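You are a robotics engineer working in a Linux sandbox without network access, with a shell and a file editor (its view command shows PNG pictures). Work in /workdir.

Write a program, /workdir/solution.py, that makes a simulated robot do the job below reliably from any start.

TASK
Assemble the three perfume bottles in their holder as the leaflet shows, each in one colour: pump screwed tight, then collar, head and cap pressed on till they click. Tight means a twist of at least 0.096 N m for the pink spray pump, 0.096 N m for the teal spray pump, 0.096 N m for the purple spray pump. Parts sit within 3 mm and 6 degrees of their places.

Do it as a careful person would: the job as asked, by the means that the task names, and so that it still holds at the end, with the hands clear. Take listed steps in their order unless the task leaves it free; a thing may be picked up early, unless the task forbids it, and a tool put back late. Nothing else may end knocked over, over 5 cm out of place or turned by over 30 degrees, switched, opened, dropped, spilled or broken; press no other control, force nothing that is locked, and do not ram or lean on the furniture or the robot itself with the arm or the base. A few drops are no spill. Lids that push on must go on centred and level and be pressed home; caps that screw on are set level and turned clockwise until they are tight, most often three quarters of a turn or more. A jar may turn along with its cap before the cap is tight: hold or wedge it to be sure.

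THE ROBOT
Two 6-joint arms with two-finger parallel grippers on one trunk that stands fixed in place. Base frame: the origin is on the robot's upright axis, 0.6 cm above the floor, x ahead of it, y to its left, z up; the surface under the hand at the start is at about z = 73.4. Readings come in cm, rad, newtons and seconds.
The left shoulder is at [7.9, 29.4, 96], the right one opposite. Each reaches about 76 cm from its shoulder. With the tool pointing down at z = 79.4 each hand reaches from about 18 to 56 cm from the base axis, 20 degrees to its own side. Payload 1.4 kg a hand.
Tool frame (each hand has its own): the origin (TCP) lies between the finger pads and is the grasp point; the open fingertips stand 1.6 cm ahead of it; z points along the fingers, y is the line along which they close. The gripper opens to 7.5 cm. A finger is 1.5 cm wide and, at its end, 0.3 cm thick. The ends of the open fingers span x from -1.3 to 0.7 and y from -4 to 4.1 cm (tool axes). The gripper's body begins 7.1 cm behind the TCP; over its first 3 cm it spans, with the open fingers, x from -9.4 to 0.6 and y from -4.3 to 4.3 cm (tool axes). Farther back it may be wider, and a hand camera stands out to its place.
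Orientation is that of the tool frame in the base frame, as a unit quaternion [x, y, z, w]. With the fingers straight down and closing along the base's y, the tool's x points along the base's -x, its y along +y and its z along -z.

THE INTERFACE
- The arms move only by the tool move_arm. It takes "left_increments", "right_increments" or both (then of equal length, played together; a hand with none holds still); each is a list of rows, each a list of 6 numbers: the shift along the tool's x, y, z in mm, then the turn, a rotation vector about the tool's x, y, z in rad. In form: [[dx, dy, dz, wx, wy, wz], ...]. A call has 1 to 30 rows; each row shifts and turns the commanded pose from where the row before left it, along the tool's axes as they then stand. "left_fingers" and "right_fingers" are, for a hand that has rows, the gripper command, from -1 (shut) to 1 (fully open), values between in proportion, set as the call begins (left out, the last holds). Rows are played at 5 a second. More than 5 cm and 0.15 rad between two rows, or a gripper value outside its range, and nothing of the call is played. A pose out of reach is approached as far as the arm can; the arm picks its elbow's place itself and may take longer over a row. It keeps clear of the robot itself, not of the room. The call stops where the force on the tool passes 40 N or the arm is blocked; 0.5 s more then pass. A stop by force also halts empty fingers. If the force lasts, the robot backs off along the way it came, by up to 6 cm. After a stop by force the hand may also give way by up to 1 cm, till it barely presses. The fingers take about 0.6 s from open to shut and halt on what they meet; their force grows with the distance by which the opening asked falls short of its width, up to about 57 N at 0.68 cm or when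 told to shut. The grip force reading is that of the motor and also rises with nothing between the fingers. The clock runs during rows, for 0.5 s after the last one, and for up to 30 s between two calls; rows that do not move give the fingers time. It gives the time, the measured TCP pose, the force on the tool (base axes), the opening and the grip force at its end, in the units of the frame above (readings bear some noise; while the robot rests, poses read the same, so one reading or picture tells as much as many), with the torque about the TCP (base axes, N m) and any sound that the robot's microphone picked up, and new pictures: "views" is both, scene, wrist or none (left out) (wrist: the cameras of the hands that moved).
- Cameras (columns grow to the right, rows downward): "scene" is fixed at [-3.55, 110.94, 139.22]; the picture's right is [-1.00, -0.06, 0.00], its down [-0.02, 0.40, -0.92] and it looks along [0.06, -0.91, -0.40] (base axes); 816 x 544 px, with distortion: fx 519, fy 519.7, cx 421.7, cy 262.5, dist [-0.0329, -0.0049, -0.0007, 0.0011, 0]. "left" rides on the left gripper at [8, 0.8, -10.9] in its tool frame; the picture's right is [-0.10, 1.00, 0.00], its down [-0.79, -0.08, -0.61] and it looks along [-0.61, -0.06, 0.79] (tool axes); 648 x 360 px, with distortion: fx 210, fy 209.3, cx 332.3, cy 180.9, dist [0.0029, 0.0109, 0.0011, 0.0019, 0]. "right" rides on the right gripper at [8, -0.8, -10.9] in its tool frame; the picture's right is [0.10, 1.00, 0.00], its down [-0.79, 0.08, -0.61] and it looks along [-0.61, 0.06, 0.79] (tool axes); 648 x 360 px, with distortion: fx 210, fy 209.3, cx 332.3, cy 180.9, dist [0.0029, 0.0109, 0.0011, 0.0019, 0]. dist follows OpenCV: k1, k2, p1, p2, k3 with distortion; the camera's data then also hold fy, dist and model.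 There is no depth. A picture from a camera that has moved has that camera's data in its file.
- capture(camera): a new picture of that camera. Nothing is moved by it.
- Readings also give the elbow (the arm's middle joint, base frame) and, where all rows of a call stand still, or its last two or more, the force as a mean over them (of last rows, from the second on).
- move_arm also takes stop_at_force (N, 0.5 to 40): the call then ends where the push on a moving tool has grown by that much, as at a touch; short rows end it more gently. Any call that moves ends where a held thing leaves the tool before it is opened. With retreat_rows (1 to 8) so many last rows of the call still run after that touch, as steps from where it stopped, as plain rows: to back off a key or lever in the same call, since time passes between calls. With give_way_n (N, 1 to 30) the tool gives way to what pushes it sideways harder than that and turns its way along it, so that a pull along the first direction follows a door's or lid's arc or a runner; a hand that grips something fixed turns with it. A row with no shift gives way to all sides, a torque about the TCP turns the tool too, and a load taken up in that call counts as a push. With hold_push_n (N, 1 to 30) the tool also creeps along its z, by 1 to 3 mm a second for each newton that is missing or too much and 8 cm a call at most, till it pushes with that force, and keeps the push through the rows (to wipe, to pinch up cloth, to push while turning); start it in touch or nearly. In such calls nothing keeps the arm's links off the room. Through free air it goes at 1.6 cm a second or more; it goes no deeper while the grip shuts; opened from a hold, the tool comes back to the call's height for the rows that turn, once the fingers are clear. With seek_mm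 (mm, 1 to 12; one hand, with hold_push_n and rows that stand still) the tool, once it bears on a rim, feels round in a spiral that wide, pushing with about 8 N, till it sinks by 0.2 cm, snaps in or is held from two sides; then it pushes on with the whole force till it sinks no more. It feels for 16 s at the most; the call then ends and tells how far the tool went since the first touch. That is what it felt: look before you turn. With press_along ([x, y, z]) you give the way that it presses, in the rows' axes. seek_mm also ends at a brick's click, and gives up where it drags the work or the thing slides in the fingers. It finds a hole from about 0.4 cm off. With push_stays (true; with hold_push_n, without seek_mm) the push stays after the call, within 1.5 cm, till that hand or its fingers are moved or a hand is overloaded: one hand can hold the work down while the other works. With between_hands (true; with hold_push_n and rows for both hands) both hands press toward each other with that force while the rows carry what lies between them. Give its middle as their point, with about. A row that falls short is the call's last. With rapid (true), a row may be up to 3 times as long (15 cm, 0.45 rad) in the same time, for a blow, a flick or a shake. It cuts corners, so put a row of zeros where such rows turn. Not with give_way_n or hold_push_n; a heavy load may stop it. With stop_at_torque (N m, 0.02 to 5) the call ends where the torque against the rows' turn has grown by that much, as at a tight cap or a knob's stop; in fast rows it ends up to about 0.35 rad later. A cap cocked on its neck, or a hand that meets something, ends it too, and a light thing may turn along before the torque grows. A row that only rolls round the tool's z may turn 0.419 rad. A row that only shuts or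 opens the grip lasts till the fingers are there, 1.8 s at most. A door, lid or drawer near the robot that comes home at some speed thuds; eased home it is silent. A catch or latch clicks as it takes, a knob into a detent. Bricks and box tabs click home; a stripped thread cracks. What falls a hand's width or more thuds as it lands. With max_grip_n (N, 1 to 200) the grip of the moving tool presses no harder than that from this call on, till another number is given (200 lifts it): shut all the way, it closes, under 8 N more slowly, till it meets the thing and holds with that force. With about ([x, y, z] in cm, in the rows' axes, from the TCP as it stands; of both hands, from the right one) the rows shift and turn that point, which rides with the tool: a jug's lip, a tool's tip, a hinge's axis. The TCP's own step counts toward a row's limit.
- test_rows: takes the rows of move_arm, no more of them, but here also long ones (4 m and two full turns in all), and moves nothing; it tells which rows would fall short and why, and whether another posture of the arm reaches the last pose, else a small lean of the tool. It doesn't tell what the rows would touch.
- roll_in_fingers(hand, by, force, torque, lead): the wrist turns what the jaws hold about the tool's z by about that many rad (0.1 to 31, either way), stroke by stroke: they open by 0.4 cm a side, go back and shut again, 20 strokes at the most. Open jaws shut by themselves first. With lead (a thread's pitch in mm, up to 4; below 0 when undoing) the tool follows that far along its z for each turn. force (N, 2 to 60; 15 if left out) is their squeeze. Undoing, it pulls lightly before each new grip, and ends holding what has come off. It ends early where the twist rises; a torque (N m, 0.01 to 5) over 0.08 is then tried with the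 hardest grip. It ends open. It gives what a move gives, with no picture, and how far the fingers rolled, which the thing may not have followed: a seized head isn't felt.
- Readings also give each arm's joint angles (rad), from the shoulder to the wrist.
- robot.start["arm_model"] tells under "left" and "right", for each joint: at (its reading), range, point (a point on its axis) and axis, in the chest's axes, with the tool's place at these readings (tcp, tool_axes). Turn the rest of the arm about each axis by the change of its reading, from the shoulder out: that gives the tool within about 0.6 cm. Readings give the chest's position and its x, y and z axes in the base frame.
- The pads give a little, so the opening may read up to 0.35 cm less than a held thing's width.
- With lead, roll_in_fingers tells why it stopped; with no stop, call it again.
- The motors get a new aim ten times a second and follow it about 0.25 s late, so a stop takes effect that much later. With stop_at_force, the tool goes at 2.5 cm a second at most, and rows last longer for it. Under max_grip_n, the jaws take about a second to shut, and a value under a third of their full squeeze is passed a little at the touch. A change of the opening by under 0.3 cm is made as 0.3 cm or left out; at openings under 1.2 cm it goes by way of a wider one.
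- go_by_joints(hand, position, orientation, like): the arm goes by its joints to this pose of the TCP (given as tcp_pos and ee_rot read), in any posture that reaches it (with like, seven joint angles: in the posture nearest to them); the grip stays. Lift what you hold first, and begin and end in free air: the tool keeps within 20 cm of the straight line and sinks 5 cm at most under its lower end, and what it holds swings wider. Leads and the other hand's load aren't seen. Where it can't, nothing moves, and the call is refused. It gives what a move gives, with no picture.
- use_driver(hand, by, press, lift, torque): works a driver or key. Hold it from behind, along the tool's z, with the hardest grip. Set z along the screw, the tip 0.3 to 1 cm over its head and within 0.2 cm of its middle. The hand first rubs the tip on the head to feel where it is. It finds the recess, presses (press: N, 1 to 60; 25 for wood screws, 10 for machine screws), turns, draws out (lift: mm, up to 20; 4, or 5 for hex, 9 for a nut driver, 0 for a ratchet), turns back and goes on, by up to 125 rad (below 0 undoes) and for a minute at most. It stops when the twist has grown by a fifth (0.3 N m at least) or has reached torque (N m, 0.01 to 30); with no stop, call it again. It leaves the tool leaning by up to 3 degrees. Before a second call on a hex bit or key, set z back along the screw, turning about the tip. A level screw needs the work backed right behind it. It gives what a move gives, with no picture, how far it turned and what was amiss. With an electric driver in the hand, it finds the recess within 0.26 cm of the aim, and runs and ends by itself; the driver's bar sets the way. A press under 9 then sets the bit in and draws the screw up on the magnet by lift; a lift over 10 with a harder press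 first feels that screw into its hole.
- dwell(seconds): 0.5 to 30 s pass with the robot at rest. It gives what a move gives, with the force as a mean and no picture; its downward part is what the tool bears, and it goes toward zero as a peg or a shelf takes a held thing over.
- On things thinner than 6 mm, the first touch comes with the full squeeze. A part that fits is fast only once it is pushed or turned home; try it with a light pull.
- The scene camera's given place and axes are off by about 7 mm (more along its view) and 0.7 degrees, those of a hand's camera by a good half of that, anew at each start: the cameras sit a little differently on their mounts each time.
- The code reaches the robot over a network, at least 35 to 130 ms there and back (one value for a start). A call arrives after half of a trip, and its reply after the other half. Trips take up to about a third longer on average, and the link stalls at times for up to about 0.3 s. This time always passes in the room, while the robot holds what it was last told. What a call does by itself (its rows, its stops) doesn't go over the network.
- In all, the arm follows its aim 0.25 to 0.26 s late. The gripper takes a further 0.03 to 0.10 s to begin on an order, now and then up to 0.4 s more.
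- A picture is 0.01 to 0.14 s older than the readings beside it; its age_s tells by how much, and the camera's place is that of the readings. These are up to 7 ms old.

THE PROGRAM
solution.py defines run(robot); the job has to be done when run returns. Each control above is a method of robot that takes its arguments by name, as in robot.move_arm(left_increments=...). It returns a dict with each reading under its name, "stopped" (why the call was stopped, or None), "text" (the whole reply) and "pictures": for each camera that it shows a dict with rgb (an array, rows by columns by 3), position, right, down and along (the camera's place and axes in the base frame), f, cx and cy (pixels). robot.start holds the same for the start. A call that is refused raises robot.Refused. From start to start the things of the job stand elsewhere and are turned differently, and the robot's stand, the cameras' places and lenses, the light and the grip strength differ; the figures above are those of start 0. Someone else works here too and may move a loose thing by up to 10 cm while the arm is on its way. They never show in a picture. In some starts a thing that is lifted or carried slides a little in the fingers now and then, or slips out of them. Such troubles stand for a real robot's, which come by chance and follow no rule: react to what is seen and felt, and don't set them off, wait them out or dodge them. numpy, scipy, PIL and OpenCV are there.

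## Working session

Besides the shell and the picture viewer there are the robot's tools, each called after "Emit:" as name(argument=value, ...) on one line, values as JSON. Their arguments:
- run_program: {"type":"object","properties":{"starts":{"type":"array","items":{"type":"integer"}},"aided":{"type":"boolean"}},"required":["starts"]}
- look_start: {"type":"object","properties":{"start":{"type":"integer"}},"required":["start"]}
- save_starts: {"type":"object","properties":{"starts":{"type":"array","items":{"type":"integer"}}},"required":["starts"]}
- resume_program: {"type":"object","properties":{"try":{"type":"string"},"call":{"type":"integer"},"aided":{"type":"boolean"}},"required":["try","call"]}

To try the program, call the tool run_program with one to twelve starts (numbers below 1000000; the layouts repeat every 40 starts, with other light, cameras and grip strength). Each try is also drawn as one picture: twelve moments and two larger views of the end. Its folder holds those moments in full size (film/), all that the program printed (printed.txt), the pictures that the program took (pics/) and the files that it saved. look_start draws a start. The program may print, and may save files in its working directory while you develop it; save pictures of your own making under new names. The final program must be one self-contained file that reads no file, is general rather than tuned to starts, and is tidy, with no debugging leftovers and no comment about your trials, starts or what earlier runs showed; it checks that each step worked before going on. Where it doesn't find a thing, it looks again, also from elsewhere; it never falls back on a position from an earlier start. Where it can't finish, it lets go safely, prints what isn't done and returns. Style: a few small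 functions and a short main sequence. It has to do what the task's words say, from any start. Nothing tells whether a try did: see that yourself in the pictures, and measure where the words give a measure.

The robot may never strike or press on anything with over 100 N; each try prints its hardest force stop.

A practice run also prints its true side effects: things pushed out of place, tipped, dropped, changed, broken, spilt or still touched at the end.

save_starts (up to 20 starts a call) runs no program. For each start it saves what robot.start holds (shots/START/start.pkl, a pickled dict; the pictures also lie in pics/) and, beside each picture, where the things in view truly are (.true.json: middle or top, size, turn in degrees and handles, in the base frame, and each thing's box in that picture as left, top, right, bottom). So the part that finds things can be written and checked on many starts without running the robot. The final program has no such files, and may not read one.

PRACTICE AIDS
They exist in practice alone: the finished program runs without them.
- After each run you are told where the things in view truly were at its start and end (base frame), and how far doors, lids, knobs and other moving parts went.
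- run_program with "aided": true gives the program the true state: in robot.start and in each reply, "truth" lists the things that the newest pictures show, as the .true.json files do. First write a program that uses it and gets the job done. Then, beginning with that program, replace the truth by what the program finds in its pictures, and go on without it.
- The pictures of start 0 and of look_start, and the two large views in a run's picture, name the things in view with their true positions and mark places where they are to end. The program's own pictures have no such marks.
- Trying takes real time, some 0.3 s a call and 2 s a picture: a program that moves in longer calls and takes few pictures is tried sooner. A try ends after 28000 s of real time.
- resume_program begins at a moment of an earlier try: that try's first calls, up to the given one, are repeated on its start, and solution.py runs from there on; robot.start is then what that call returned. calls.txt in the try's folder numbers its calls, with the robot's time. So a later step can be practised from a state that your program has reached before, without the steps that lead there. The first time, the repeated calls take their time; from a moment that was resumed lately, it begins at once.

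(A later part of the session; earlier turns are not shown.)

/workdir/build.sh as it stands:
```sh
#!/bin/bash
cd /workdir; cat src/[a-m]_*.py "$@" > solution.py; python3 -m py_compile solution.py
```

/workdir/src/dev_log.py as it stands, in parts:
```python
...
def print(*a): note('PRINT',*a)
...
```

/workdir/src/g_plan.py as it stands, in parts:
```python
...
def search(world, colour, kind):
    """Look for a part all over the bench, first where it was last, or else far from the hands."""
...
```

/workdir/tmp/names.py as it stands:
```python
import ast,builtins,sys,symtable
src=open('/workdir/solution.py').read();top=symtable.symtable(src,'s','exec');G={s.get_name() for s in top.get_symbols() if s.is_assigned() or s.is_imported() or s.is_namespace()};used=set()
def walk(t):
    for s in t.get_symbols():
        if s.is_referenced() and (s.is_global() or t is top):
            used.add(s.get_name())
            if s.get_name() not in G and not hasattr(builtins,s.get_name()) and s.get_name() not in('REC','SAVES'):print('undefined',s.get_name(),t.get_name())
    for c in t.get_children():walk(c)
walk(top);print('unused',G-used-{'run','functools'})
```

```bash
cd /workdir && ./build.sh src/dev_log.py && python3 tmp/names.py; df -h . | tail -1; du -sh runs/022_start2
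```

```text
unused {'CORNERS'}
/dev/vda        252G  4.5G   77G   6% /
302M	runs/022_start2
```

Emit:
run_program(starts=[12,13,14,15,16,17,18,19], aided=true)

```text
start 12: the program ran to its end; ended at 2065 s after 1822 calls; force stops 0; side effects: none; picture: runs/023_start12/film.png
truly, at the start (base frame, cm): pink perfume bottle middle [58.1, 12.2, 77.0], turned -125.0 degrees; teal perfume bottle middle [58.1, -24.3, 77.0], turned 27.0 degrees; purple perfume bottle middle [57.1, -2.5, 77.0], turned -30.0 degrees; pink spray pump middle [34.7, -34.3, 75.0], turned 96.0 degrees; pink bottle collar middle [25.8, -23.6, 74.8], turned -165.0 degrees; pink spray head middle [60.0, -16.1, 74.6], turned 122.0 degrees; pink bottle cap middle [34.9, 9.7, 75.7], turned 177.0 degrees; teal spray pump middle [29.2, -2.2, 75.0], turned -96.0 degrees; teal bottle collar middle [49.1, -36.5, 74.8], turned -100.0 degrees; teal spray head middle [29.2, -19.2, 74.6], turned -151.0 degrees; teal bottle cap middle [41.0, -1.9, 75.7], turned -10.0 degrees; purple spray pump middle [37.0, -16.7, 75.0], turned -108.0 degrees; purple bottle collar middle [52.5, -9.2, 74.8], turned 113.0 degrees; purple spray head middle [27.1, -9.7, 74.6], turned 27.0 degrees; purple bottle cap middle [47.8, 21.8, 75.7], turned 27.0 degrees; pink gift box lid flap middle [44.5, 35.8, 74.1], turned to 0.0 degrees (shut 90.0, open 0.0)
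truly, at the end (base frame, cm): pink perfume bottle middle [46.9, -0.2, 77.6], turned -91.0 degrees; teal perfume bottle middle [46.8, -8.7, 77.6], turned 88.0 degrees; purple perfume bottle middle [46.7, -17.2, 77.6], turned -91.0 degrees; pink bottle collar middle [46.9, -0.2, 80.6], turned -76.0 degrees; pink bottle cap middle [46.9, -0.2, 81.9], turned 156.0 degrees; teal bottle collar middle [46.8, -8.7, 80.6], turned -60.0 degrees; teal bottle cap middle [46.8, -8.7, 81.9], turned 11.0 degrees; purple bottle collar middle [46.7, -17.2, 80.6], turned 116.0 degrees; purple bottle cap middle [46.7, -17.2, 81.9], turned -12.0 degrees; pink gift box right lid wing middle [35.0, 44.1, 74.1], turned to 0.0 degrees (shut 90.0, open 0.0); pink gift box right back ear middle [34.0, 53.5, 74.1], turned to 0.0 degrees (shut 90.0, open 0.0); pink gift box lid middle [44.7, 44.2, 74.1], turned to -0.0 degrees (shut 90.0, open 0.0); pink gift box lid flap middle [44.5, 35.8, 74.1], turned to 0.0 degrees (shut 90.0, open 0.0); pink gift box back wall middle [44.9, 53.1, 74.1], turned to -0.0 degrees (shut 90.0, open 0.0); pink gift box right side middle [34.1, 62.8, 74.1], turned to -0.0 degrees (shut 90.0, open 0.0); pink gift box middle [45.0, 62.6, 74.1], turned 179.0 degrees
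truly, parts that move: pink gift box lid flap turns from 90 (shut) to 0 (open) degrees: 0 at the start, 0 to 0 on the way, 0 at the end; pink gift box right lid wing turns from 90 (shut) to 0 (open) degrees: 0 at the start, 0 to 0 on the way, 0 at the end; pink gift box right back ear turns from 90 (shut) to 0 (open) degrees: 0 at the start, 0 to 0 on the way, 0 at the end; pink gift box lid turns from 90 (shut) to 0 (open) degrees: -0 at the start, -0 to -0 on the way, -0 at the end; pink gift box back wall turns from 90 (shut) to 0 (open) degrees: -0 at the start, -0 to -0 on the way, -0 at the end; pink gift box right side turns from 90 (shut) to 0 (open) degrees: -0 at the start, -0 to -0 on the way, -0 at the end; pink gift box left lid wing turns from 90 (shut) to 0 (open) degrees: 0 at the start, 0 to 0 on the way, 0 at the end

start 13: the program ran to its end; ended at 1747 s after 1413 calls; force stops 1, the hardest at 40 N; side effects: per head pink is still touched; picture: runs/023_start13/film.png
truly, at the start (base frame, cm): pink perfume bottle middle [26.6, -13.4, 78.1], turned 148.0 degrees; teal perfume bottle middle [38.4, 12.7, 78.1], turned -129.0 degrees; purple perfume bottle middle [49.5, 27.6, 78.1], turned -84.0 degrees; pink spray pump middle [53.2, -6.4, 76.0], turned 137.0 degrees; pink bottle collar middle [24.9, -29.9, 75.8], turned 22.0 degrees; pink spray head middle [35.5, -6.2, 75.6], turned 1.0 degrees; pink bottle cap middle [30.0, 24.2, 76.8], turned 151.0 degrees; teal spray pump middle [26.3, -2.1, 76.0], turned -168.0 degrees; teal bottle collar middle [31.2, -33.2, 75.8], turned -5.0 degrees; teal spray head middle [38.7, -18.6, 75.6], turned 31.0 degrees; teal bottle cap middle [48.5, 5.8, 76.8], turned 15.0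 degrees; purple spray pump middle [30.1, -24.3, 76.0], turned 0.0 degrees; purple bottle collar middle [39.5, -38.7, 75.8], turned 174.0 degrees; purple spray head middle [55.6, 13.9, 75.6], turned 155.0 degrees; purple bottle cap middle [25.5, 10.0, 76.8], turned 27.0 degrees; pink gift box right lid wing middle [27.5, 41.7, 75.1], turned to 0.0 degrees (shut 90.0, open 0.0)
truly, at the end (base frame, cm): pink perfume bottle middle [29.8, -1.1, 80.4], turned 112.0 degrees; teal perfume bottle middle [43.5, -9.9, 78.7], turned -88.0 degrees; purple perfume bottle middle [44.0, -18.4, 78.7], turned -87.0 degrees; pink spray pump middle [29.9, -1.0, 81.5], turned -132.0 degrees; pink bottle collar middle [30.1, -0.9, 83.3], turned 167.0 degrees; pink spray head middle [30.2, -0.7, 85.1], turned 11.0 degrees; pink bottle cap middle [30.0, 24.2, 76.8], turned 151.0 degrees; teal spray pump middle [43.5, -9.9, 79.9], turned 138.0 degrees; teal bottle collar middle [43.5, -9.9, 81.6], turned -146.0 degrees; teal bottle cap middle [48.5, 5.8, 76.8], turned 15.0 degrees; purple spray pump middle [44.0, -18.4, 79.9], turned 114.0 degrees; purple bottle collar middle [44.0, -18.4, 81.6], turned -162.0 degrees; purple spray head middle [55.6, 13.9, 75.6], turned 155.0 degrees; purple bottle cap middle [25.5, 10.0, 76.8], turned 27.0 degrees; pink gift box right lid wing middle [27.5, 41.7, 75.1], turned to 0.0 degrees (shut 90.0, open 0.0); pink gift box right back ear middle [25.7, 51.0, 75.1], turned to 0.0 degrees (shut 90.0, open 0.0)
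truly, parts that move: pink gift box right lid wing turns from 90 (shut) to 0 (open) degrees: 0 at the start, 0 to 0 on the way, 0 at the end; pink gift box lid flap turns from 90 (shut) to 0 (open) degrees: 0 at the start, 0 to 0 on the way, 0 at the end; pink gift box right back ear turns from 90 (shut) to 0 (open) degrees: 0 at the start, 0 to 0 on the way, 0 at the end; pink gift box left lid wing turns from 90 (shut) to 0 (open) degrees: 0 at the start, 0 to 0 on the way, 0 at the end; pink gift box lid turns from 90 (shut) to 0 (open) degrees: -0 at the start, -0 to -0 on the way, -0 at the end; pink gift box back wall turns from 90 (shut) to 0 (open) degrees: -0 at the start, -0 to -0 on the way, -0 at the end; pink gift box right side turns from 90 (shut) to 0 (open) degrees: -0 at the start, -0 to -0 on the way, -0 at the end

start 14: the program ran to its end; ended at 2672 s after 2457 calls; force stops 0; side effects: none; picture: runs/023_start14/film.png
truly, at the start (base frame, cm): pink perfume bottle middle [62.1, 13.6, 76.3], turned -159.0 degrees; teal perfume bottle middle [62.8, -11.1, 76.3], turned -62.0 degrees; purple perfume bottle middle [53.0, 8.1, 76.3], turned -180.0 degrees; pink spray pump middle [51.1, -23.2, 74.3], turned 85.0 degrees; pink bottle collar middle [29.5, -16.7, 74.1], turned -179.0 degrees; pink spray head middle [39.2, -6.3, 73.9], turned 51.0 degrees; pink bottle cap middle [39.0, -12.3, 75.0], turned 51.0 degrees; teal spray pump middle [55.2, -7.1, 74.3], turned -33.0 degrees; teal bottle collar middle [56.4, -23.2, 74.1], turned -170.0 degrees; teal spray head middle [47.8, -38.2, 73.9], turned -24.0 degrees; teal bottle cap middle [42.7, 5.6, 75.0], turned -25.0 degrees; purple spray pump middle [36.8,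 -19.4, 74.3], turned 6.0 degrees; purple bottle collar middle [53.8, -15.8, 74.1], turned -26.0 degrees; purple spray head middle [30.3, 10.3, 73.9], turned 0.0 degrees; purple bottle cap middle [63.8, 20.7, 75.0], turned -114.0 degrees; pink gift box right lid wing middle [45.6, 41.4, 73.4], turned to 0.0 degrees (shut 90.0, open 0.0)
truly, at the end (base frame, cm): pink perfume bottle middle [49.3, -4.3, 76.9], turned 78.0 degrees; teal perfume bottle middle [47.6, -12.7, 76.9], turned -102.0 degrees; purple perfume bottle middle [46.0, -21.1, 76.9], turned -101.0 degrees; pink bottle collar middle [49.3, -4.3, 79.9], turned 179.0 degrees; pink bottle cap middle [49.3, -4.3, 81.2], turned 53.0 degrees; teal bottle collar middle [47.6, -12.7, 79.9], turned -153.0 degrees; teal bottle cap middle [47.6, -12.7, 81.2], turned -46.0 degrees; purple bottle collar middle [46.0, -21.1, 79.9], turned -29.0 degrees; purple bottle cap middle [46.0, -21.1, 81.2], turned -153.0 degrees; pink gift box right lid wing middle [45.6, 41.4, 73.4], turned to 0.0 degrees (shut 90.0, open 0.0); pink gift box right back ear middle [46.3, 50.8, 73.4], turned to 0.0 degrees (shut 90.0, open 0.0); pink gift box right side middle [48.1, 59.9, 73.4], turned to -0.0 degrees (shut 90.0, open 0.0); pink gift box lid middle [55.2, 39.7, 73.4], turned to -0.0 degrees (shut 90.0, open 0.0); pink gift box lid flap middle [53.5, 31.5, 73.4], turned to 0.0 degrees (shut 90.0, open 0.0); pink gift box back wall middle [56.9, 48.5, 73.4], turned to -0.0 degrees (shut 90.0, open 0.0); pink blusher middle [28.2, -76.1, 73.6], turned -101.0 degrees
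truly, parts that move: pink gift box right lid wing turns from 90 (shut) to 0 (open) degrees: 0 at the start, 0 to 0 on the way, 0 at the end; pink gift box lid flap turns from 90 (shut) to 0 (open) degrees: 0 at the start, 0 to 0 on the way, 0 at the end; pink gift box right back ear turns from 90 (shut) to 0 (open) degrees: 0 at the start, 0 to 0 on the way, 0 at the end; pink gift box right side turns from 90 (shut) to 0 (open) degrees: -0 at the start, -0 to -0 on the way, -0 at the end; pink gift box lid turns from 90 (shut) to 0 (open) degrees: -0 at the start, -0 to -0 on the way, -0 at the end; pink gift box back wall turns from 90 (shut) to 0 (open) degrees: -0 at the start, -0 to -0 on the way, -0 at the end

start 15: the program ran to its end; ended at 3975 s after 2603 calls; force stops 0; side effects: none; picture: runs/023_start15/film.png
truly, at the start (base frame, cm): pink perfume bottle middle [56.7, 7.1, 77.7], turned 87.0 degrees; teal perfume bottle middle [46.0, 17.4, 77.7], turned -11.0 degrees; purple perfume bottle middle [45.3, 10.1, 77.7], turned 23.0 degrees; pink spray pump middle [63.5, 0.3, 75.6], turned 85.0 degrees; pink bottle collar middle [44.9, 2.8, 75.4], turned -139.0 degrees; pink spray head middle [38.0, -34.1, 75.2], turned -171.0 degrees; pink bottle cap middle [38.1, -4.5, 76.4], turned 71.0 degrees; teal spray pump middle [60.0, -7.7, 75.6], turned 123.0 degrees; teal bottle collar middle [48.3, -34.2, 75.4], turned 38.0 degrees; teal spray head middle [42.9, 23.0, 75.2], turned -41.0 degrees; teal bottle cap middle [64.5, 10.7, 76.4], turned -146.0 degrees; purple spray pump middle [60.3, -16.2, 75.6], turned 42.0 degrees; purple bottle collar middle [55.8, -27.1, 75.4], turned -102.0 degrees; purple spray head middle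 [59.8, 14.8, 75.2], turned -128.0 degrees; purple bottle cap middle [31.9, -8.0, 76.4], turned -93.0 degrees; pink gift box lid flap middle [55.9, 35.3, 74.7], turned to 0.0 degrees (shut 90.0, open 0.0)
truly, at the end (base frame, cm): pink perfume bottle middle [51.6, -0.5, 78.3], turned -102.0 degrees; teal perfume bottle middle [49.9, -8.8, 78.3], turned 78.0 degrees; purple perfume bottle middle [48.1, -17.1, 78.3], turned 78.0 degrees; pink spray pump middle [51.6, -0.5, 79.4], turned -174.0 degrees; pink bottle collar middle [51.6, -0.5, 81.2], turned -136.0 degrees; pink spray head middle [51.6, -0.5, 82.8], turned -133.0 degrees; pink bottle cap middle [38.1, -4.4, 76.4], turned 67.0 degrees; teal spray pump middle [49.9, -8.8, 79.4], turned -154.0 degrees; teal bottle collar middle [49.9, -8.8, 81.2], turned 59.0 degrees; teal spray head middle [49.8, -8.8, 82.8], turned -67.0 degrees; teal bottle cap middle [65.1, 11.4, 76.4], turned -149.0 degrees; purple spray pump middle [48.1, -17.1, 79.5], turned 127.0 degrees; purple bottle collar middle [48.1, -17.1, 81.2], turned -84.0 degrees; purple spray head middle [48.1, -17.1, 82.9], turned -150.0 degrees; purple bottle cap middle [36.5, -14.2, 76.4], turned -117.0 degrees; pink gift box right lid wing middle [48.0, 45.3, 74.7], turned to 0.0 degrees (shut 90.0, open 0.0)
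truly, parts that move: pink gift box lid flap turns from 90 (shut) to 0 (open) degrees: 0 at the start, 0 to 0 on the way, 0 at the end; pink gift box right lid wing turns from 90 (shut) to 0 (open) degrees: 0 at the start, 0 to 0 on the way, 0 at the end; pink gift box right back ear turns from 90 (shut) to 0 (open) degrees: 0 at the start, 0 to 0 on the way, 0 at the end; pink gift box left lid wing turns from 90 (shut) to 0 (open) degrees: 0 at the start, 0 to 0 on the way, 0 at the end; pink gift box lid turns from 90 (shut) to 0 (open) degrees: -0 at the start, -0 to -0 on the way, -0 at the end

start 16: the program ran to its end; ended at 2494 s after 2276 calls; force stops 0; side effects: none; picture: runs/023_start16/film.png
truly, at the start (base frame, cm): pink perfume bottle middle [34.5, -10.3, 76.7], turned 134.0 degrees; teal perfume bottle middle [52.8, 31.6, 76.7], turned 79.0 degrees; purple perfume bottle middle [33.7, 21.2, 76.7], turned 168.0 degrees; pink spray pump middle [56.6, -4.2, 74.7], turned 105.0 degrees; pink bottle collar middle [63.1, -5.1, 74.5], turned 156.0 degrees; pink spray head middle [65.0, -12.6, 74.3], turned 164.0 degrees; pink bottle cap middle [44.1, -4.5, 75.4], turned -6.0 degrees; teal spray pump middle [42.4, 16.7, 74.7], turned -126.0 degrees; teal bottle collar middle [60.6, 3.7, 74.5], turned 154.0 degrees; teal spray head middle [42.0, 6.2, 74.3], turned -166.0 degrees; teal bottle cap middle [26.9, 6.2, 75.4], turned 4.0 degrees; purple spray pump middle [62.2, -27.3, 74.7], turned 145.0 degrees; purple bottle collar middle [44.0, -17.7, 74.5], turned 168.0 degrees; purple spray head middle [55.9, -12.9, 74.3], turned 13.0 degrees; purple bottle cap middle [60.1, 9.8, 75.4], turned 122.0 degrees; pink gift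 box lid flap middle [42.5, 41.6, 73.8], turned to 0.0 degrees (shut 90.0, open 0.0)
truly, at the end (base frame, cm): pink perfume bottle middle [48.4, 6.1, 77.3], turned 95.0 degrees; teal perfume bottle middle [49.1, -2.4, 77.3], turned 95.0 degrees; purple perfume bottle middle [49.8, -10.9, 77.3], turned 94.0 degrees; teal bottle collar middle [49.1, -2.4, 80.3], turned 164.0 degrees; teal bottle cap middle [49.1, -2.4, 81.5], turned -14.0 degrees; purple bottle collar middle [49.8, -10.9, 80.3], turned -31.0 degrees; purple bottle cap middle [49.8, -10.9, 81.5], turned 98.0 degrees; pink gift box right lid wing middle [32.1, 48.9, 73.8], turned to 0.0 degrees (shut 90.0, open 0.0); pink gift box lid flap middle [42.5, 41.6, 73.8], turned to 0.0 degrees (shut 90.0, open 0.0); pink gift box lid middle [41.8, 50.0, 73.8], turned to -0.0 degrees (shut 90.0, open 0.0); pink gift box right back ear middle [30.2, 58.2, 73.8], turned to 0.0 degrees (shut 90.0, open 0.0); pink gift box back wall middle [41.1, 58.9, 73.8], turned to -0.0 degrees (shut 90.0, open 0.0); pink gift box left lid wing middle [51.5, 50.5, 73.8], turned to 0.0 degrees (shut 90.0, open 0.0); pink blusher middle [48.0, -68.7, 74.0], turned -85.0 degrees; brown bronzer middle [55.9, -68.1, 74.0], turned -85.0 degrees
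truly, parts that move: pink gift box lid flap turns from 90 (shut) to 0 (open) degrees: 0 at the start, 0 to 0 on the way, 0 at the end; pink gift box right lid wing turns from 90 (shut) to 0 (open) degrees: 0 at the start, 0 to 0 on the way, 0 at the end; pink gift box lid turns from 90 (shut) to 0 (open) degrees: -0 at the start, -0 to -0 on the way, -0 at the end; pink gift box right back ear turns from 90 (shut) to 0 (open) degrees: 0 at the start, 0 to 0 on the way, 0 at the end; pink gift box back wall turns from 90 (shut) to 0 (open) degrees: -0 at the start, -0 to -0 on the way, -0 at the end; pink gift box left lid wing turns from 90 (shut) to 0 (open) degrees: 0 at the start, 0 to 0 on the way, 0 at the end

start 17: the program ran to its end; ended at 1999 s after 1718 calls; force stops 0; side effects: none; picture: runs/023_start17/film.png
truly, at the start (base frame, cm): pink perfume bottle middle [44.5, 20.4, 76.5], turned -76.0 degrees; teal perfume bottle middle [44.9, -8.8, 76.5], turned 101.0 degrees; purple perfume bottle middle [44.8, 12.2, 76.5], turned -162.0 degrees; pink spray pump middle [47.3, -28.0, 74.4], turned -37.0 degrees; pink bottle collar middle [31.1, -33.1, 74.2], turned -22.0 degrees; pink spray head middle [52.1, 14.6, 74.0], turned -64.0 degrees; pink bottle cap middle [67.4, 12.1, 75.2], turned -48.0 degrees; teal spray pump middle [58.7, -20.9, 74.4], turned 77.0 degrees; teal bottle collar middle [43.2, -37.7, 74.2], turned -111.0 degrees; teal spray head middle [60.9, -26.9, 74.0], turned 96.0 degrees; teal bottle cap middle [53.3, 4.8, 75.2], turned 123.0 degrees; purple spray pump middle [32.9, -27.2, 74.4], turned 159.0 degrees; purple bottle collar middle [36.8, -13.0, 74.2], turned 179.0 degrees; purple spray head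 middle [62.1, 5.8, 74.0], turned -157.0 degrees; purple bottle cap middle [40.2, 2.8, 75.2], turned -67.0 degrees; pink gift box right lid wing middle [51.8, 39.6, 73.5], turned to 0.0 degrees (shut 90.0, open 0.0)
truly, at the end (base frame, cm): pink perfume bottle middle [54.6, -6.2, 77.1], turned -103.0 degrees; teal perfume bottle middle [52.7, -14.5, 77.1], turned 76.0 degrees; purple perfume bottle middle [50.9, -22.8, 77.1], turned -104.0 degrees; pink bottle collar middle [54.6, -6.2, 80.0], turned 22.0 degrees; pink bottle cap middle [54.6, -6.2, 81.3], turned -68.0 degrees; teal spray pump middle [52.7, -14.5, 78.3], turned 160.0 degrees; teal bottle collar middle [52.7, -14.5, 80.0], turned -158.0 degrees; teal spray head middle [52.7, -14.5, 81.7], turned 116.0 degrees; teal bottle cap middle [52.7, -14.5, 81.3], turned 112.0 degrees; purple spray pump middle [50.9, -22.8, 78.3], turned 129.0 degrees; purple bottle collar middle [50.9, -22.8, 80.0], turned 166.0 degrees; purple spray head middle [50.9, -22.8, 81.7], turned -175.0 degrees; purple bottle cap middle [50.9, -22.8, 81.3], turned -100.0 degrees; pink gift box right lid wing middle [51.8, 39.6, 73.5], turned to 0.0 degrees (shut 90.0, open 0.0); pink gift box right back ear middle [52.7, 48.9, 73.5], turned to 0.0 degrees (shut 90.0, open 0.0); pink gift box right side middle [54.7, 58.0, 73.5], turned to -0.0 degrees (shut 90.0, open 0.0)
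truly, parts that move: pink gift box right lid wing turns from 90 (shut) to 0 (open) degrees: 0 at the start, 0 to 0 on the way, 0 at the end; pink gift box right back ear turns from 90 (shut) to 0 (open) degrees: 0 at the start, 0 to 0 on the way, 0 at the end; pink gift box lid flap turns from 90 (shut) to 0 (open) degrees: 0 at the start, 0 to 0 on the way, 0 at the end; pink gift box lid turns from 90 (shut) to 0 (open) degrees: -0 at the start, -0 to -0 on the way, -0 at the end; pink gift box left lid wing turns from 90 (shut) to 0 (open) degrees: 0 at the start, 0 to 0 on the way, 0 at the end; pink gift box right side turns from 90 (shut) to 0 (open) degrees: -0 at the start, -0 to -0 on the way, -0 at the end

start 18: the program ran to its end; ended at 1552 s after 1250 calls; force stops 0; side effects: none; picture: runs/023_start18/film.png
truly, at the start (base frame, cm): pink perfume bottle middle [27.3, 4.8, 77.6], turned 90.0 degrees; teal perfume bottle middle [42.9, 31.2, 77.6], turned -115.0 degrees; purple perfume bottle middle [38.0, 2.2, 77.6], turned 166.0 degrees; pink spray pump middle [30.5, 14.0, 75.6], turned -142.0 degrees; pink spray head middle [28.3, 27.5, 75.2], turned -118.0 degrees; pink bottle cap middle [50.1, 22.7, 76.3], turned -18.0 degrees; teal spray pump middle [56.1, -2.8, 75.6], turned -39.0 degrees; teal bottle collar middle [31.2, -3.6, 75.4], turned 10.0 degrees; teal spray head middle [25.0, -3.8, 75.2], turned 18.0 degrees; teal bottle cap middle [27.6, 33.3, 76.3], turned 109.0 degrees; purple spray pump middle [42.7, -6.8, 75.6], turned -168.0 degrees; purple bottle collar middle [27.4, -12.5, 75.4], turned -34.0 degrees; purple spray head middle [37.0, 13.9, 75.2], turned -40.0 degrees; purple bottle cap middle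 [54.1, 33.8, 76.3], turned 50.0 degrees; pink gift box lid flap middle [29.5, 50.7, 74.7], turned to 0.0 degrees (shut 90.0, open 0.0)
truly, at the end (base frame, cm): pink perfume bottle middle [41.0, 16.6, 78.2], turned 103.0 degrees; teal perfume bottle middle [43.0, 8.3, 78.2], turned -77.0 degrees; purple perfume bottle middle [45.0, 0.0, 78.2], turned 104.0 degrees; pink spray pump middle [41.0, 16.6, 79.4], turned 132.0 degrees; pink bottle collar middle [41.0, 16.6, 81.2], turned -105.0 degrees; pink spray head middle [41.0, 16.6, 82.8], turned -110.0 degrees; pink bottle cap middle [50.1, 22.7, 76.3], turned -18.0 degrees; teal spray pump middle [43.0, 8.3, 79.4], turned 158.0 degrees; teal bottle collar middle [43.0, 8.3, 81.2], turned 31.0 degrees; teal spray head middle [43.0, 8.3, 82.8], turned 46.0 degrees; teal bottle cap middle [27.6, 33.3, 76.3], turned 109.0 degrees; purple spray pump middle [45.0, 0.0, 79.4], turned 153.0 degrees; purple bottle collar middle [45.0, 0.0, 81.2], turned -13.0 degrees; purple spray head middle [37.0, 13.9, 75.2], turned -40.0 degrees; purple bottle cap middle [54.1, 33.8, 76.3], turned 50.0 degrees; pink gift box lid flap middle [29.5, 50.7, 74.7], turned to 0.0 degrees (shut 90.0, open 0.0)
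truly, parts that move: pink gift box lid flap turns from 90 (shut) to 0 (open) degrees: 0 at the start, 0 to 0 on the way, 0 at the end; pink gift box right lid wing turns from 90 (shut) to 0 (open) degrees: 0 at the start, 0 to 0 on the way, 0 at the end; pink gift box lid turns from 90 (shut) to 0 (open) degrees: -0 at the start, -0 to -0 on the way, -0 at the end; pink gift box left lid wing turns from 90 (shut) to 0 (open) degrees: 0 at the start, 0 to 0 on the way, 0 at the end; pink gift box back wall turns from 90 (shut) to 0 (open) degrees: -0 at the start, -0 to -0 on the way, -0 at the end

start 19: the program ran to its end; ended at 1910 s after 1562 calls; force stops 0; side effects: none; picture: runs/023_start19/film.png
truly, at the start (base frame, cm): pink perfume bottle middle [40.6, 5.0, 77.5], turned 163.0 degrees; teal perfume bottle middle [30.9, -1.8, 77.5], turned 175.0 degrees; purple perfume bottle middle [48.9, 8.2, 77.5], turned 19.0 degrees; pink spray pump middle [25.3, -10.9, 75.4], turned 54.0 degrees; pink bottle collar middle [26.7, -37.0, 75.2], turned 134.0 degrees; pink spray head middle [39.3, -17.5, 75.0], turned 158.0 degrees; pink bottle cap middle [29.7, 8.7, 76.2], turned 132.0 degrees; teal spray pump middle [41.1, -27.9, 75.4], turned -116.0 degrees; teal bottle collar middle [44.0, -8.3, 75.2], turned 46.0 degrees; teal spray head middle [45.2, -20.8, 75.0], turned -38.0 degrees; teal bottle cap middle [30.3, 20.1, 76.2], turned -16.0 degrees; purple spray pump middle [46.8, -0.2, 75.4], turned -52.0 degrees; purple bottle collar middle [26.7, -20.9, 75.2], turned -89.0 degrees; purple spray head middle [23.9, 15.3, 75.0], turned -83.0 degrees; purple bottle cap middle [52.5, 15.1, 76.2], turned 127.0 degrees; pink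 gift box right lid wing middle [35.2, 44.8, 74.5], turned to 0.0 degrees (shut 90.0, open 0.0)
truly, at the end (base frame, cm): pink perfume bottle middle [37.3, -1.0, 78.1], turned 75.0 degrees; teal perfume bottle middle [35.3, -9.2, 78.1], turned -105.0 degrees; purple perfume bottle middle [33.3, -17.5, 78.1], turned 76.0 degrees; pink bottle cap middle [37.3, -1.0, 82.3], turned 124.0 degrees; teal bottle collar middle [35.3, -9.2, 81.0], turned 50.0 degrees; teal bottle cap middle [35.3, -9.2, 82.3], turned -48.0 degrees; purple bottle collar middle [33.3, -17.5, 81.0], turned -111.0 degrees; purple bottle cap middle [33.3, -17.5, 82.3], turned 81.0 degrees; pink gift box right lid wing middle [35.2, 44.8, 74.5], turned to 0.0 degrees (shut 90.0, open 0.0); pink gift box right back ear middle [36.3, 54.2, 74.5], turned to 0.0 degrees (shut 90.0, open 0.0); pink gift box lid flap middle [42.8, 34.7, 74.5], turned to 0.0 degrees (shut 90.0, open 0.0); pink gift box lid middle [44.8, 42.9, 74.5], turned to -0.0 degrees (shut 90.0, open 0.0); pink gift box back wall middle [46.9, 51.5, 74.5], turned to -0.0 degrees (shut 90.0, open 0.0); pink gift box right side middle [38.4, 63.2, 74.5], turned to -0.0 degrees (shut 90.0, open 0.0); pink gift box left lid wing middle [54.2, 40.3, 74.5], turned to 0.0 degrees (shut 90.0, open 0.0); pink gift box middle [49.1, 60.7, 74.5], turned 166.0 degrees
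truly, parts that move: pink gift box right lid wing turns from 90 (shut) to 0 (open) degrees: 0 at the start, 0 to 0 on the way, 0 at the end; pink gift box lid flap turns from 90 (shut) to 0 (open) degrees: 0 at the start, 0 to 0 on the way, 0 at the end; pink gift box right back ear turns from 90 (shut) to 0 (open) degrees: 0 at the start, 0 to 0 on the way, 0 at the end; pink gift box lid turns from 90 (shut) to 0 (open) degrees: -0 at the start, -0 to -0 on the way, -0 at the end; pink gift box left lid wing turns from 90 (shut) to 0 (open) degrees: 0 at the start, 0 to 0 on the way, 0 at the end; pink gift box back wall turns from 90 (shut) to 0 (open) degrees: -0 at the start, -0 to -0 on the way, -0 at the end; pink gift box right side turns from 90 (shut) to 0 (open) degrees: -0 at the start, -0 to -0 on the way, -0 at the end
```

```bash
cd /workdir; cat > tmp/sum.sh <<'E'
#!/bin/bash
for d in /workdir/runs/$1; do echo "== $(basename $d)"; grep -E "PRINT|SEARCH|Error|NONE|END|stopped|reach$|press False" $d/notes.txt | sed 's/PRINT Trying again, since//; s/T \[.*//' | cut -c1-130 | head -${2:-12}; done
E
chmod +x tmp/sum.sh; tmp/sum.sh '023_*'
```

```text
== 023_start12
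[1822] PRINT All three bottles are assembled.
[1822] END cpu 76
== 023_start13
[1216]   press False 1.3 
[1256]   press False 1.3 
[1268]   ! {'stopped': 'stopped in row 1 (right hand): the force on the tool passed its limit at 40 N (the readings are from after
[1268]  the right arm was stopped: stopped in row 1 (right hand): the force on the tool passed its limit at 40 N (the readings are
[1272]  the pink head has shifted in the jaws.
[1276]  the pink head has shifted in the jaws.
[1280]  the pink head has shifted in the jaws.
[1284]  the pink head has shifted in the jaws.
[1288]  the pink head has shifted in the jaws.
[1292]  the pink head has shifted in the jaws.
[1296]  the pink head has shifted in the jaws.
[1300]  the pink head has shifted in the jaws.
== 023_start14
[47]  the pink bottle isn't where it was.
[49] SEARCH pink bottle
[515]  the purple bottle doesn't go home.
[633]   ! {'stopped': 'stopped in row 5 (right hand): the held thing left the tool; the commanded pose is now the measured one', '
[633]  the right arm was stopped: stopped in row 5 (right hand): the held thing left the tool; the commanded pose is now the measu
[635] SEARCH pink bottle
[988]  the pink bottle doesn't go home.
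[2457] PRINT All three bottles are assembled.
[2457] END cpu 96
== 023_start15
[59]   ! {'stopped': 'stopped in row 5 (left hand): the held thing left the tool; the commanded pose is now the measured one', 'st
[59]  the left arm was stopped: stopped in row 5 (left hand): the held thing left the tool; the commanded pose is now the measured
[61] SEARCH pink bottle
[545]  the pink bottle doesn't go home.
[586]   ! {'stopped': 'stopped in row 5 (left hand): the held thing left the tool; the commanded pose is now the measured one', 's
[586]  the left arm was stopped: stopped in row 5 (left hand): the held thing left the tool; the commanded pose is now the measure
[588] SEARCH pink bottle
[1660]   press False 1.28 
[1697]   press False 1.27 
[1852]   press False 1.28 
[1879]   press False 1.28 
[1886]  the purple head has shifted in the jaws.
== 023_start16
[291]  the pink pump has shifted in the jaws.
[1368]  the teal collar doesn't go home.
[1699]  the teal collar doesn't go home.
[2276] PRINT All three bottles are assembled.
[2276] END cpu 86
== 023_start17
[483]  the pink pump isn't where it was.
[485] SEARCH pink pump
[1718] PRINT All three bottles are assembled.
[1718] END cpu 75
== 023_start18
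[1247]   plan purple head NONE
[1247]  there is no room for the jaws.
[1247]   plan purple head NONE
[1247]  there is no room for the jaws.
[1247]   plan purple head NONE
[1247]  there is no room for the jaws.
[1247]   plan purple head NONE
[1247]  there is no room for the jaws.
[1247]   plan purple head NONE
[1247]  there is no room for the jaws.
[1247]   plan purple head NONE
[1247]  there is no room for the jaws.
== 023_start19
[47]  the pink bottle isn't where it was.
[47] SEARCH pink bottle
[275]  the pink pump has shifted in the jaws.
[361]   ! {'stopped': 'stopped in row 1 (left hand): the held thing left the tool; the commanded pose is now the measured one', 's
[361]  the left arm was stopped: stopped in row 1 (left hand): the held thing left the tool; the commanded pose is now the measure
[363] SEARCH pink pump
[755]  the pink pump has shifted in the jaws.
[1562] PRINT All three bottles are assembled.
[1562] END cpu 74
```

```bash
cd /workdir && grep -n -A22 "ADVANCE pink head" runs/023_start13/notes.txt | head -30 | cut -c1-220; echo; grep -hE "press|ADVANCE .* (head|collar|cap)" runs/023_start15/notes.txt | head -40 | cut -c1-150; cat tmp/lg.py tmp/show.py
```

```text
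67:[1155] ADVANCE pink head [35.1  -6.05  0.6 ] up 1.00 cpu 54
68-[1155]   plan pink head 6.8 right seat lean 18 rel 18 w 1.36
69-[1171]   picked 1.3 22.3 [-0.19 -0.16 -0.08  0.01 -0.01  0.  ]
70-[1173]   low {'pink head': (0.38, 0)}
71-[1175]   low {'pink head': (0.38, 0)}
72-[1204]   lower False [ 0.08  0.07  0.1   0.   -0.01 -0.  ] T [0.  0.3] top 8.9 yaw -7.0 tilt 0 btilt 0
73-[1216]   press False 1.3 T [0.1 0.2] top 9.0 yaw -7.0 tilt 12 btilt 0
74-[1244]   lower False [ 0.07  0.02 -0.47  0.01 -0.01  0.  ] T [0.1 0.2] top 9.0 yaw -7.0 tilt 12 btilt 0
75-[1256]   press False 1.3 T [0.1 0.1] top 8.7 yaw -7.0 tilt 12 btilt 0
76-[1268]   ! {'stopped': 'stopped in row 1 (right hand): the force on the tool passed its limit at 40 N (the readings are from after the stop); the commanded pose is now the measured one', 'stops so far': '1, the hardes
77-[1268] PRINT Trying again, since the right arm was stopped: stopped in row 1 (right hand): the force on the tool passed its limit at 40 N (the readings are from after the stop); the commanded pose is now the measured 
78-[1269]   ! {'stops so far': '1, the hardest at 40 N'} 
79-[1270]   ! {'stops so far': '1, the hardest at 40 N'} 
80-[1270]   low {'pink head': (0.08, 0)}
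81-[1271]   ! {'stops so far': '1, the hardest at 40 N'} 
82-[1272]   ! {'stops so far': '1, the hardest at 40 N'} 
83-[1272]   low {'pink head': (0.0, 0)}
84-[1272] PRINT Trying again, since the pink head has shifted in the jaws.
85-[1273]   ! {'stops so far': '1, the hardest at 40 N'} 
86-[1274]   ! {'stops so far': '1, the hardest at 40 N'} 
87-[1274]   low {'pink bottle': (0.0, np.int64(4)), 'pink head': (0.08, 0)}
88-[1275]   ! {'stops so far': '1, the hardest at 40 N'} 
89-[1276]   ! {'stops so far': '1, the hardest at 40 N'} 

[1382] ADVANCE pink collar [44.86  2.62  0.82] up 1.00 cpu 67
[1435]   press True 2.56 T [0. 0.] top 6.9 yaw -137.0 tilt 0 btilt 0
[1441] ADVANCE teal collar [ 48.18 -34.42   0.83] up 1.00 cpu 70
[1517]   press True 2.55 T [0. 0.] top 6.9 yaw 59.0 tilt 0 btilt 0
[1523] ADVANCE purple collar [ 55.75 -27.35   0.8 ] up 1.00 cpu 72
[1586]   press True 2.54 T [0. 0.] top 6.9 yaw -85.0 tilt 0 btilt 0
[1592] ADVANCE pink head [ 37.87 -34.34   0.65] up 1.00 cpu 75
[1660]   press False 1.28 T [0.2 0.1] top 8.9 yaw -131.0 tilt 3 btilt 0
[1697]   press False 1.27 T [0.2 0.2] top 8.9 yaw -132.0 tilt 6 btilt 0
[1736]   press True 1.27 T [0.1 0. ] top 8.4 yaw -132.0 tilt 6 btilt 1
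[1742] ADVANCE teal head [42.78 22.85  0.63] up 1.00 cpu 78
[1792]   press True 1.28 T [0. 0.] top 8.3 yaw -67.0 tilt 2 btilt 0
[1798] ADVANCE purple head [59.73 14.65  0.61] up 1.00 cpu 81
[1852]   press False 1.28 T [ 0.1 -0.2] top 8.9 yaw -160.0 tilt 0 btilt 0
[1879]   press False 1.28 T [0. 0.] top 8.5 yaw -160.0 tilt 1 btilt 0
[1912] ADVANCE purple head [30.47  1.08  7.9 ] up 1.00 cpu 85
[2161] ADVANCE purple head [32.3  -6.7   0.68] up 0.00 cpu 106
import pickle,glob
def load(run):
    f=open(run+'/log.pkl','rb');L=[]
    while True:
        try:L.append(pickle.load(f))
        except Exception:return L
import sys;sys.path[:0]=['/workdir/tmp']
from lg import *;from mont import *;import os
run=glob.glob('/workdir/runs/'+sys.argv[1]+'*')[0] if not os.path.isdir('/workdir/runs/'+sys.argv[1]) else '/workdir/runs/'+sys.argv[1]
mode=sys.argv[2];want=[int(x) for x in sys.argv[3:]]
O={}
try:
    f=open(run+'/over.pkl','rb')
    while 1:n,D=pickle.load(f);O[n]=D
except Exception:pass
f=open(run+'/log.pkl','rb');n=-1;ims=[]
while want:
    try:name,k,o=pickle.load(f);n+=1
    except Exception:break
    if n>=want[0] and o.get('pictures'):
        want.pop(0);p=list(o['pictures'].values())[-1]
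        sc={'f':1,'z':3,'n':3,'m':2}[mode];im=cv2.resize(p['rgb'][...,::-1],None,fx=sc,fy=sc,interpolation=cv2.INTER_CUBIC)
        for P,V in O.get(n,[]) if mode!='n' else []:
            for q,v in zip(P,V):
                if abs(q).max()<2000: cv2.circle(im,tuple(np.round(((q+.5)*sc-.5)).astype(int).tolist()),1 if sc>1 else 0,(0,255,0) if v else (0,0,255),-1)
        if mode in'zn':im=im[80*3:260*3,225*3:441*3].copy()
        if mode=='m':im=im[30*2:280*2,170*2:494*2].copy()
        cv2.putText(im,str(n),(5,20),0,.7,(0,255,255),2);ims.append(im)
mont(ims,min(3,len(ims)),'/workdir/tmp/a.png',.8 if mode!='f' else 1)
```

```bash
cd /workdir && python3 tmp/show.py 023_start13 z 1165 1168 1171 1175 1180 1222
```

```text
(no output)
```

View /workdir/tmp/a.png

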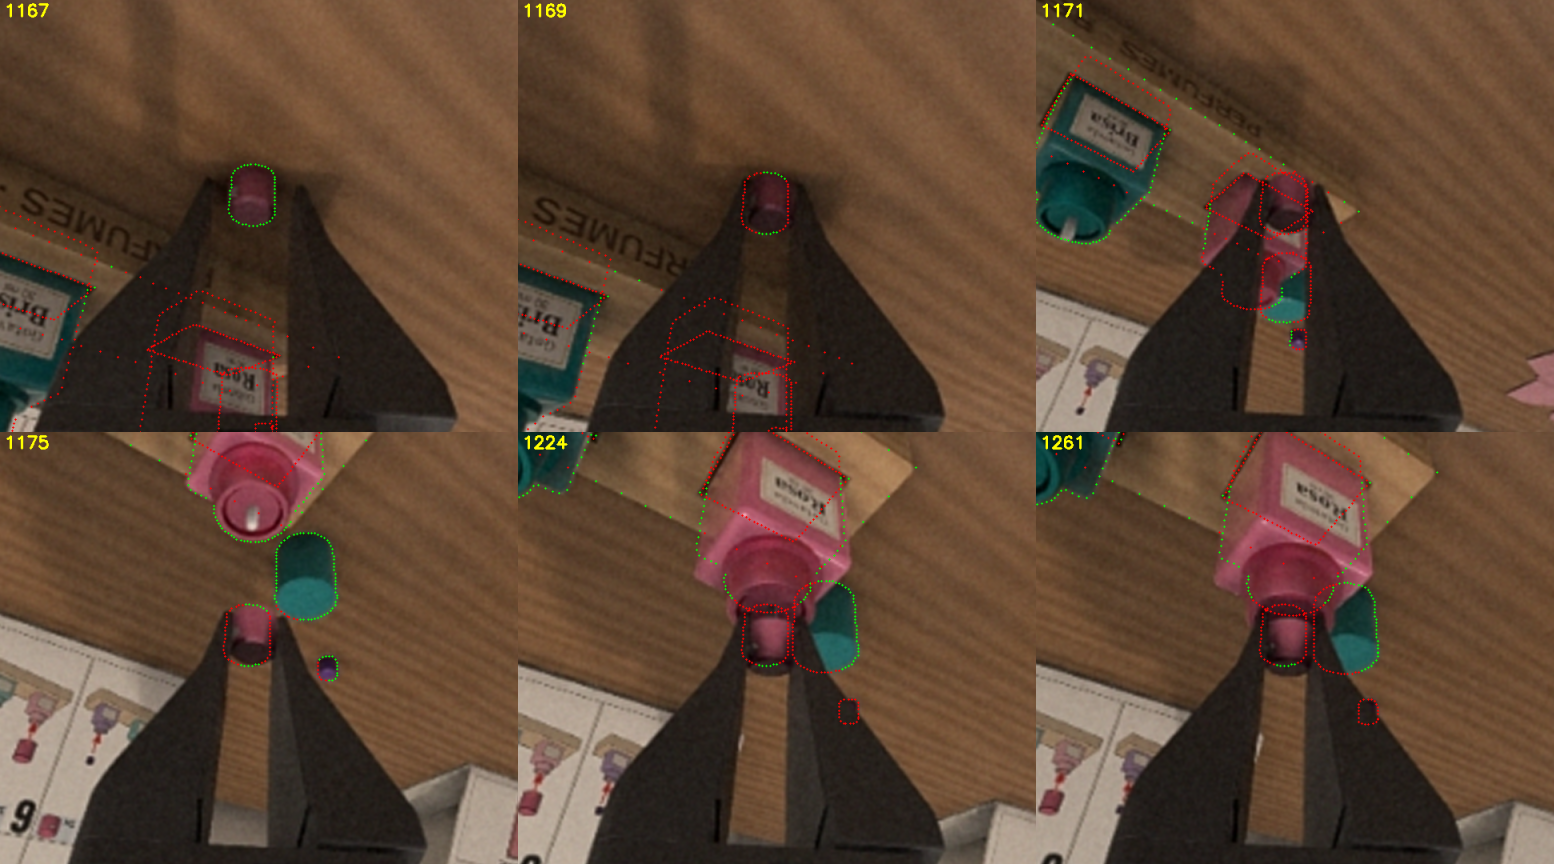

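```bash
cd /workdir && python3 - <<'E'
import re,glob
for d in sorted(glob.glob('runs/023_*')):
    out={'left':[],'right':[]}
    for l in open(d+'/notes.txt'):
        m=re.search(r'plan \w+ (\w+) \S+ (left|right)',l)
        if m:k,a=m.groups()
        m=re.search(r'picked \S+ \S+ \[(.*)\]',l)
        if m:v=[float(x) for x in m.group(1).split()];out[a].append(f"{k[:2]}{v[1]*10:+.1f}")
    print(d[-2:],'L',*out['left'],'| R',*out['right'])
E
grep -n -B1 -A16 "ADVANCE purple bottle" runs/023_start14/notes.txt | head -24 | cut -c1-150;  grep -A14 "ADVANCE teal collar" runs/023_start16/notes.txt | head -12 | cut -c1-150
```

```text
12 L bo-0.3 pu-0.3 ca-0.2 | R bo+0.5 bo+0.4 pu+0.2 pu+1.0 pu+0.3 pu+0.6 co+0.2 co+0.2 co+0.1 he-0.1 he+0.2 he+0.2 ca+0.5 ca-0.5
13 L bo-0.3 pu-0.4 pu-0.1 | R bo+0.0 bo+0.4 bo+0.3 pu+0.2 pu+0.3 co+0.1 co+0.3 co+0.1 he-1.6
14 L bo-0.1 pu-0.3 pu-0.2 ca-0.2 | R bo+0.1 bo+0.4 bo+0.3 bo+1.2 bo+0.5 pu+0.2 pu+0.2 pu+0.2 co+0.5 co+0.3 co+0.2 he-0.1 he+0.1 he+0.3 ca+0.1 ca+0.2
15 L bo+0.1 bo-0.1 bo-0.7 pu-0.4 pu-0.1 pu-0.3 co-0.3 he-0.1 he-0.0 | R bo+0.3 bo-0.0 pu+1.1 pu+0.2 co+0.2 co+0.2 he+0.0 bo+0.2 ca+0.0
16 L bo-0.5 bo-0.5 pu-0.3 pu-0.2 pu-0.2 pu-0.2 co-0.2 he-0.2 ca-0.6 ca-0.3 | R bo+0.0 pu+0.1 co+0.1 co+0.2 co+0.1 co+0.3 he-0.2 he+0.3 ca+0.0
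17 L bo-0.1 pu-0.0 he-0.1 ca-0.2 | R bo+0.3 bo-0.0 pu+0.3 pu+0.0 pu+0.2 pu+0.3 co+0.2 co+0.2 co+0.2 he+0.2 he+0.2 ca+0.2 ca+0.3
18 L bo-0.7 bo-0.7 bo-0.4 pu-0.4 pu-0.1 co-0.4 co-0.3 he-0.4 he-0.4 | R pu+0.1 pu+0.0 co+0.1
19 L bo+0.2 pu-0.3 pu-1.0 pu-0.6 pu-0.4 ca-0.2 ca-0.0 ca+0.2 | R bo+1.1 bo+0.1 pu+0.4 pu+0.2 co+0.8 co+0.3 co+0.6 he+0.7 he+0.4 he+0.4
170-[157]   ! {'head pan, tilt': [-0.105, 1.007]} 
171:[157] ADVANCE purple bottle [52.92  8.28  3.14] up 1.00 cpu 26
172-[157]   plan purple bottle 5.7 right seat lean 42 rel 42 w 3.36
173-[158]   ! {'head pan, tilt': [-0.105, 1.007]} 
174-[159]   ! {'head pan, tilt': [-0.105, 1.007]} 
175-[160]   ! {'head pan, tilt': [-0.105, 1.007]} 
176-[161]   ! {'head pan, tilt': [-0.105, 1.007]} 
177-[162]   ! {'head pan, tilt': [-0.105, 1.007]} 
178-[163]   ! {'head pan, tilt': [-0.105, 1.007]} 
179-[164]   ! {'head pan, tilt': [-0.105, 1.007]} 
180-[165]   ! {'head pan, tilt': [-0.105, 1.007]} 
181-[166]   ! {'head pan, tilt': [-0.105, 1.007]} 
182-[167]   ! {'head pan, tilt': [-0.105, 1.007]} 
183-[168]   ! {'head pan, tilt': [-0.105, 1.007]} 
184-[169]   ! {'head pan, tilt': [-0.105, 1.007]} 
185-[170]   ! {'head pan, tilt': [-0.105, 1.007]} 
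186-[171]   ! {'head pan, tilt': [-0.105, 1.007]} 
187-[172]   ! {'head pan, tilt': [-0.105, 1.007]} 
--
576-[545]   ! {'head pan, tilt': [-0.105, 1.007]} 
577:[545] ADVANCE purple bottle [30.65 -6.75  3.35] up 1.00 cpu 32
578-[545]   plan purple bottle 6.9 right seat lean 0 rel 0 w 3.36
579-[546]   ! {'head pan, tilt': [-0.105, 1.007]} 
580-[547]   ! {'head pan, tilt': [-0.105, 1.007]} 
[1095] ADVANCE teal collar [60.12  4.04  0.82] up 1.00 cpu 55
[1095]   plan teal collar 6.1 left seat lean 36 rel 36 w 2.8
[1114]   picked 2.56 20.9 [-0.08 -0.02  0.02  0.   -0.   -0.  ]
[1137]   lower False [ 0.06 -0.06  1.28 -0.01 -0.   -0.  ] T [ 0.1 -0.1] top 8.4 yaw 178.0 tilt 2 btilt 0
[1153]   lower False [ 0.   -0.02  1.43 -0.01 -0.01 -0.  ] T [0.1 0. ] top 8.5 yaw 178.0 tilt 1 btilt 0
[1167]   lower False [ 0.1  -0.09  2.12 -0.   -0.    0.  ] T [0. 0.] top 9.3 yaw 178.0 tilt 2 btilt 0
[1186]   lower False [ 0.03 -0.05  1.21 -0.   -0.   -0.  ] T [ 0.  -0.1] top 8.3 yaw 178.0 tilt 1 btilt 0
[1222]   lower False [-0.01 -0.05  1.22 -0.   -0.   -0.  ] T [0.1 0. ] top 8.3 yaw 178.0 tilt 2 btilt 0
[1243]   lower False [ 0.05 -0.04  1.29 -0.   -0.   -0.  ] T [-0.1 -0.1] top 8.4 yaw 178.0 tilt 1 btilt 0
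[1262]   lower False [ 0.02 -0.01  1.26 -0.   -0.    0.  ] T [ 0.1 -0.1] top 8.4 yaw 179.0 tilt 1 btilt 0
[1277]   lower False [ 0.07 -0.05  1.33 -0.01 -0.01 -0.  ] T [-0.1  0.1] top 8.4 yaw 179.0 tilt 1 btilt 0
[1299]   lower False [-0.03  0.04  1.52  0.    0.    0.  ] T [0. 0.] top 8.6 yaw 179.0 tilt 2 btilt 0
```

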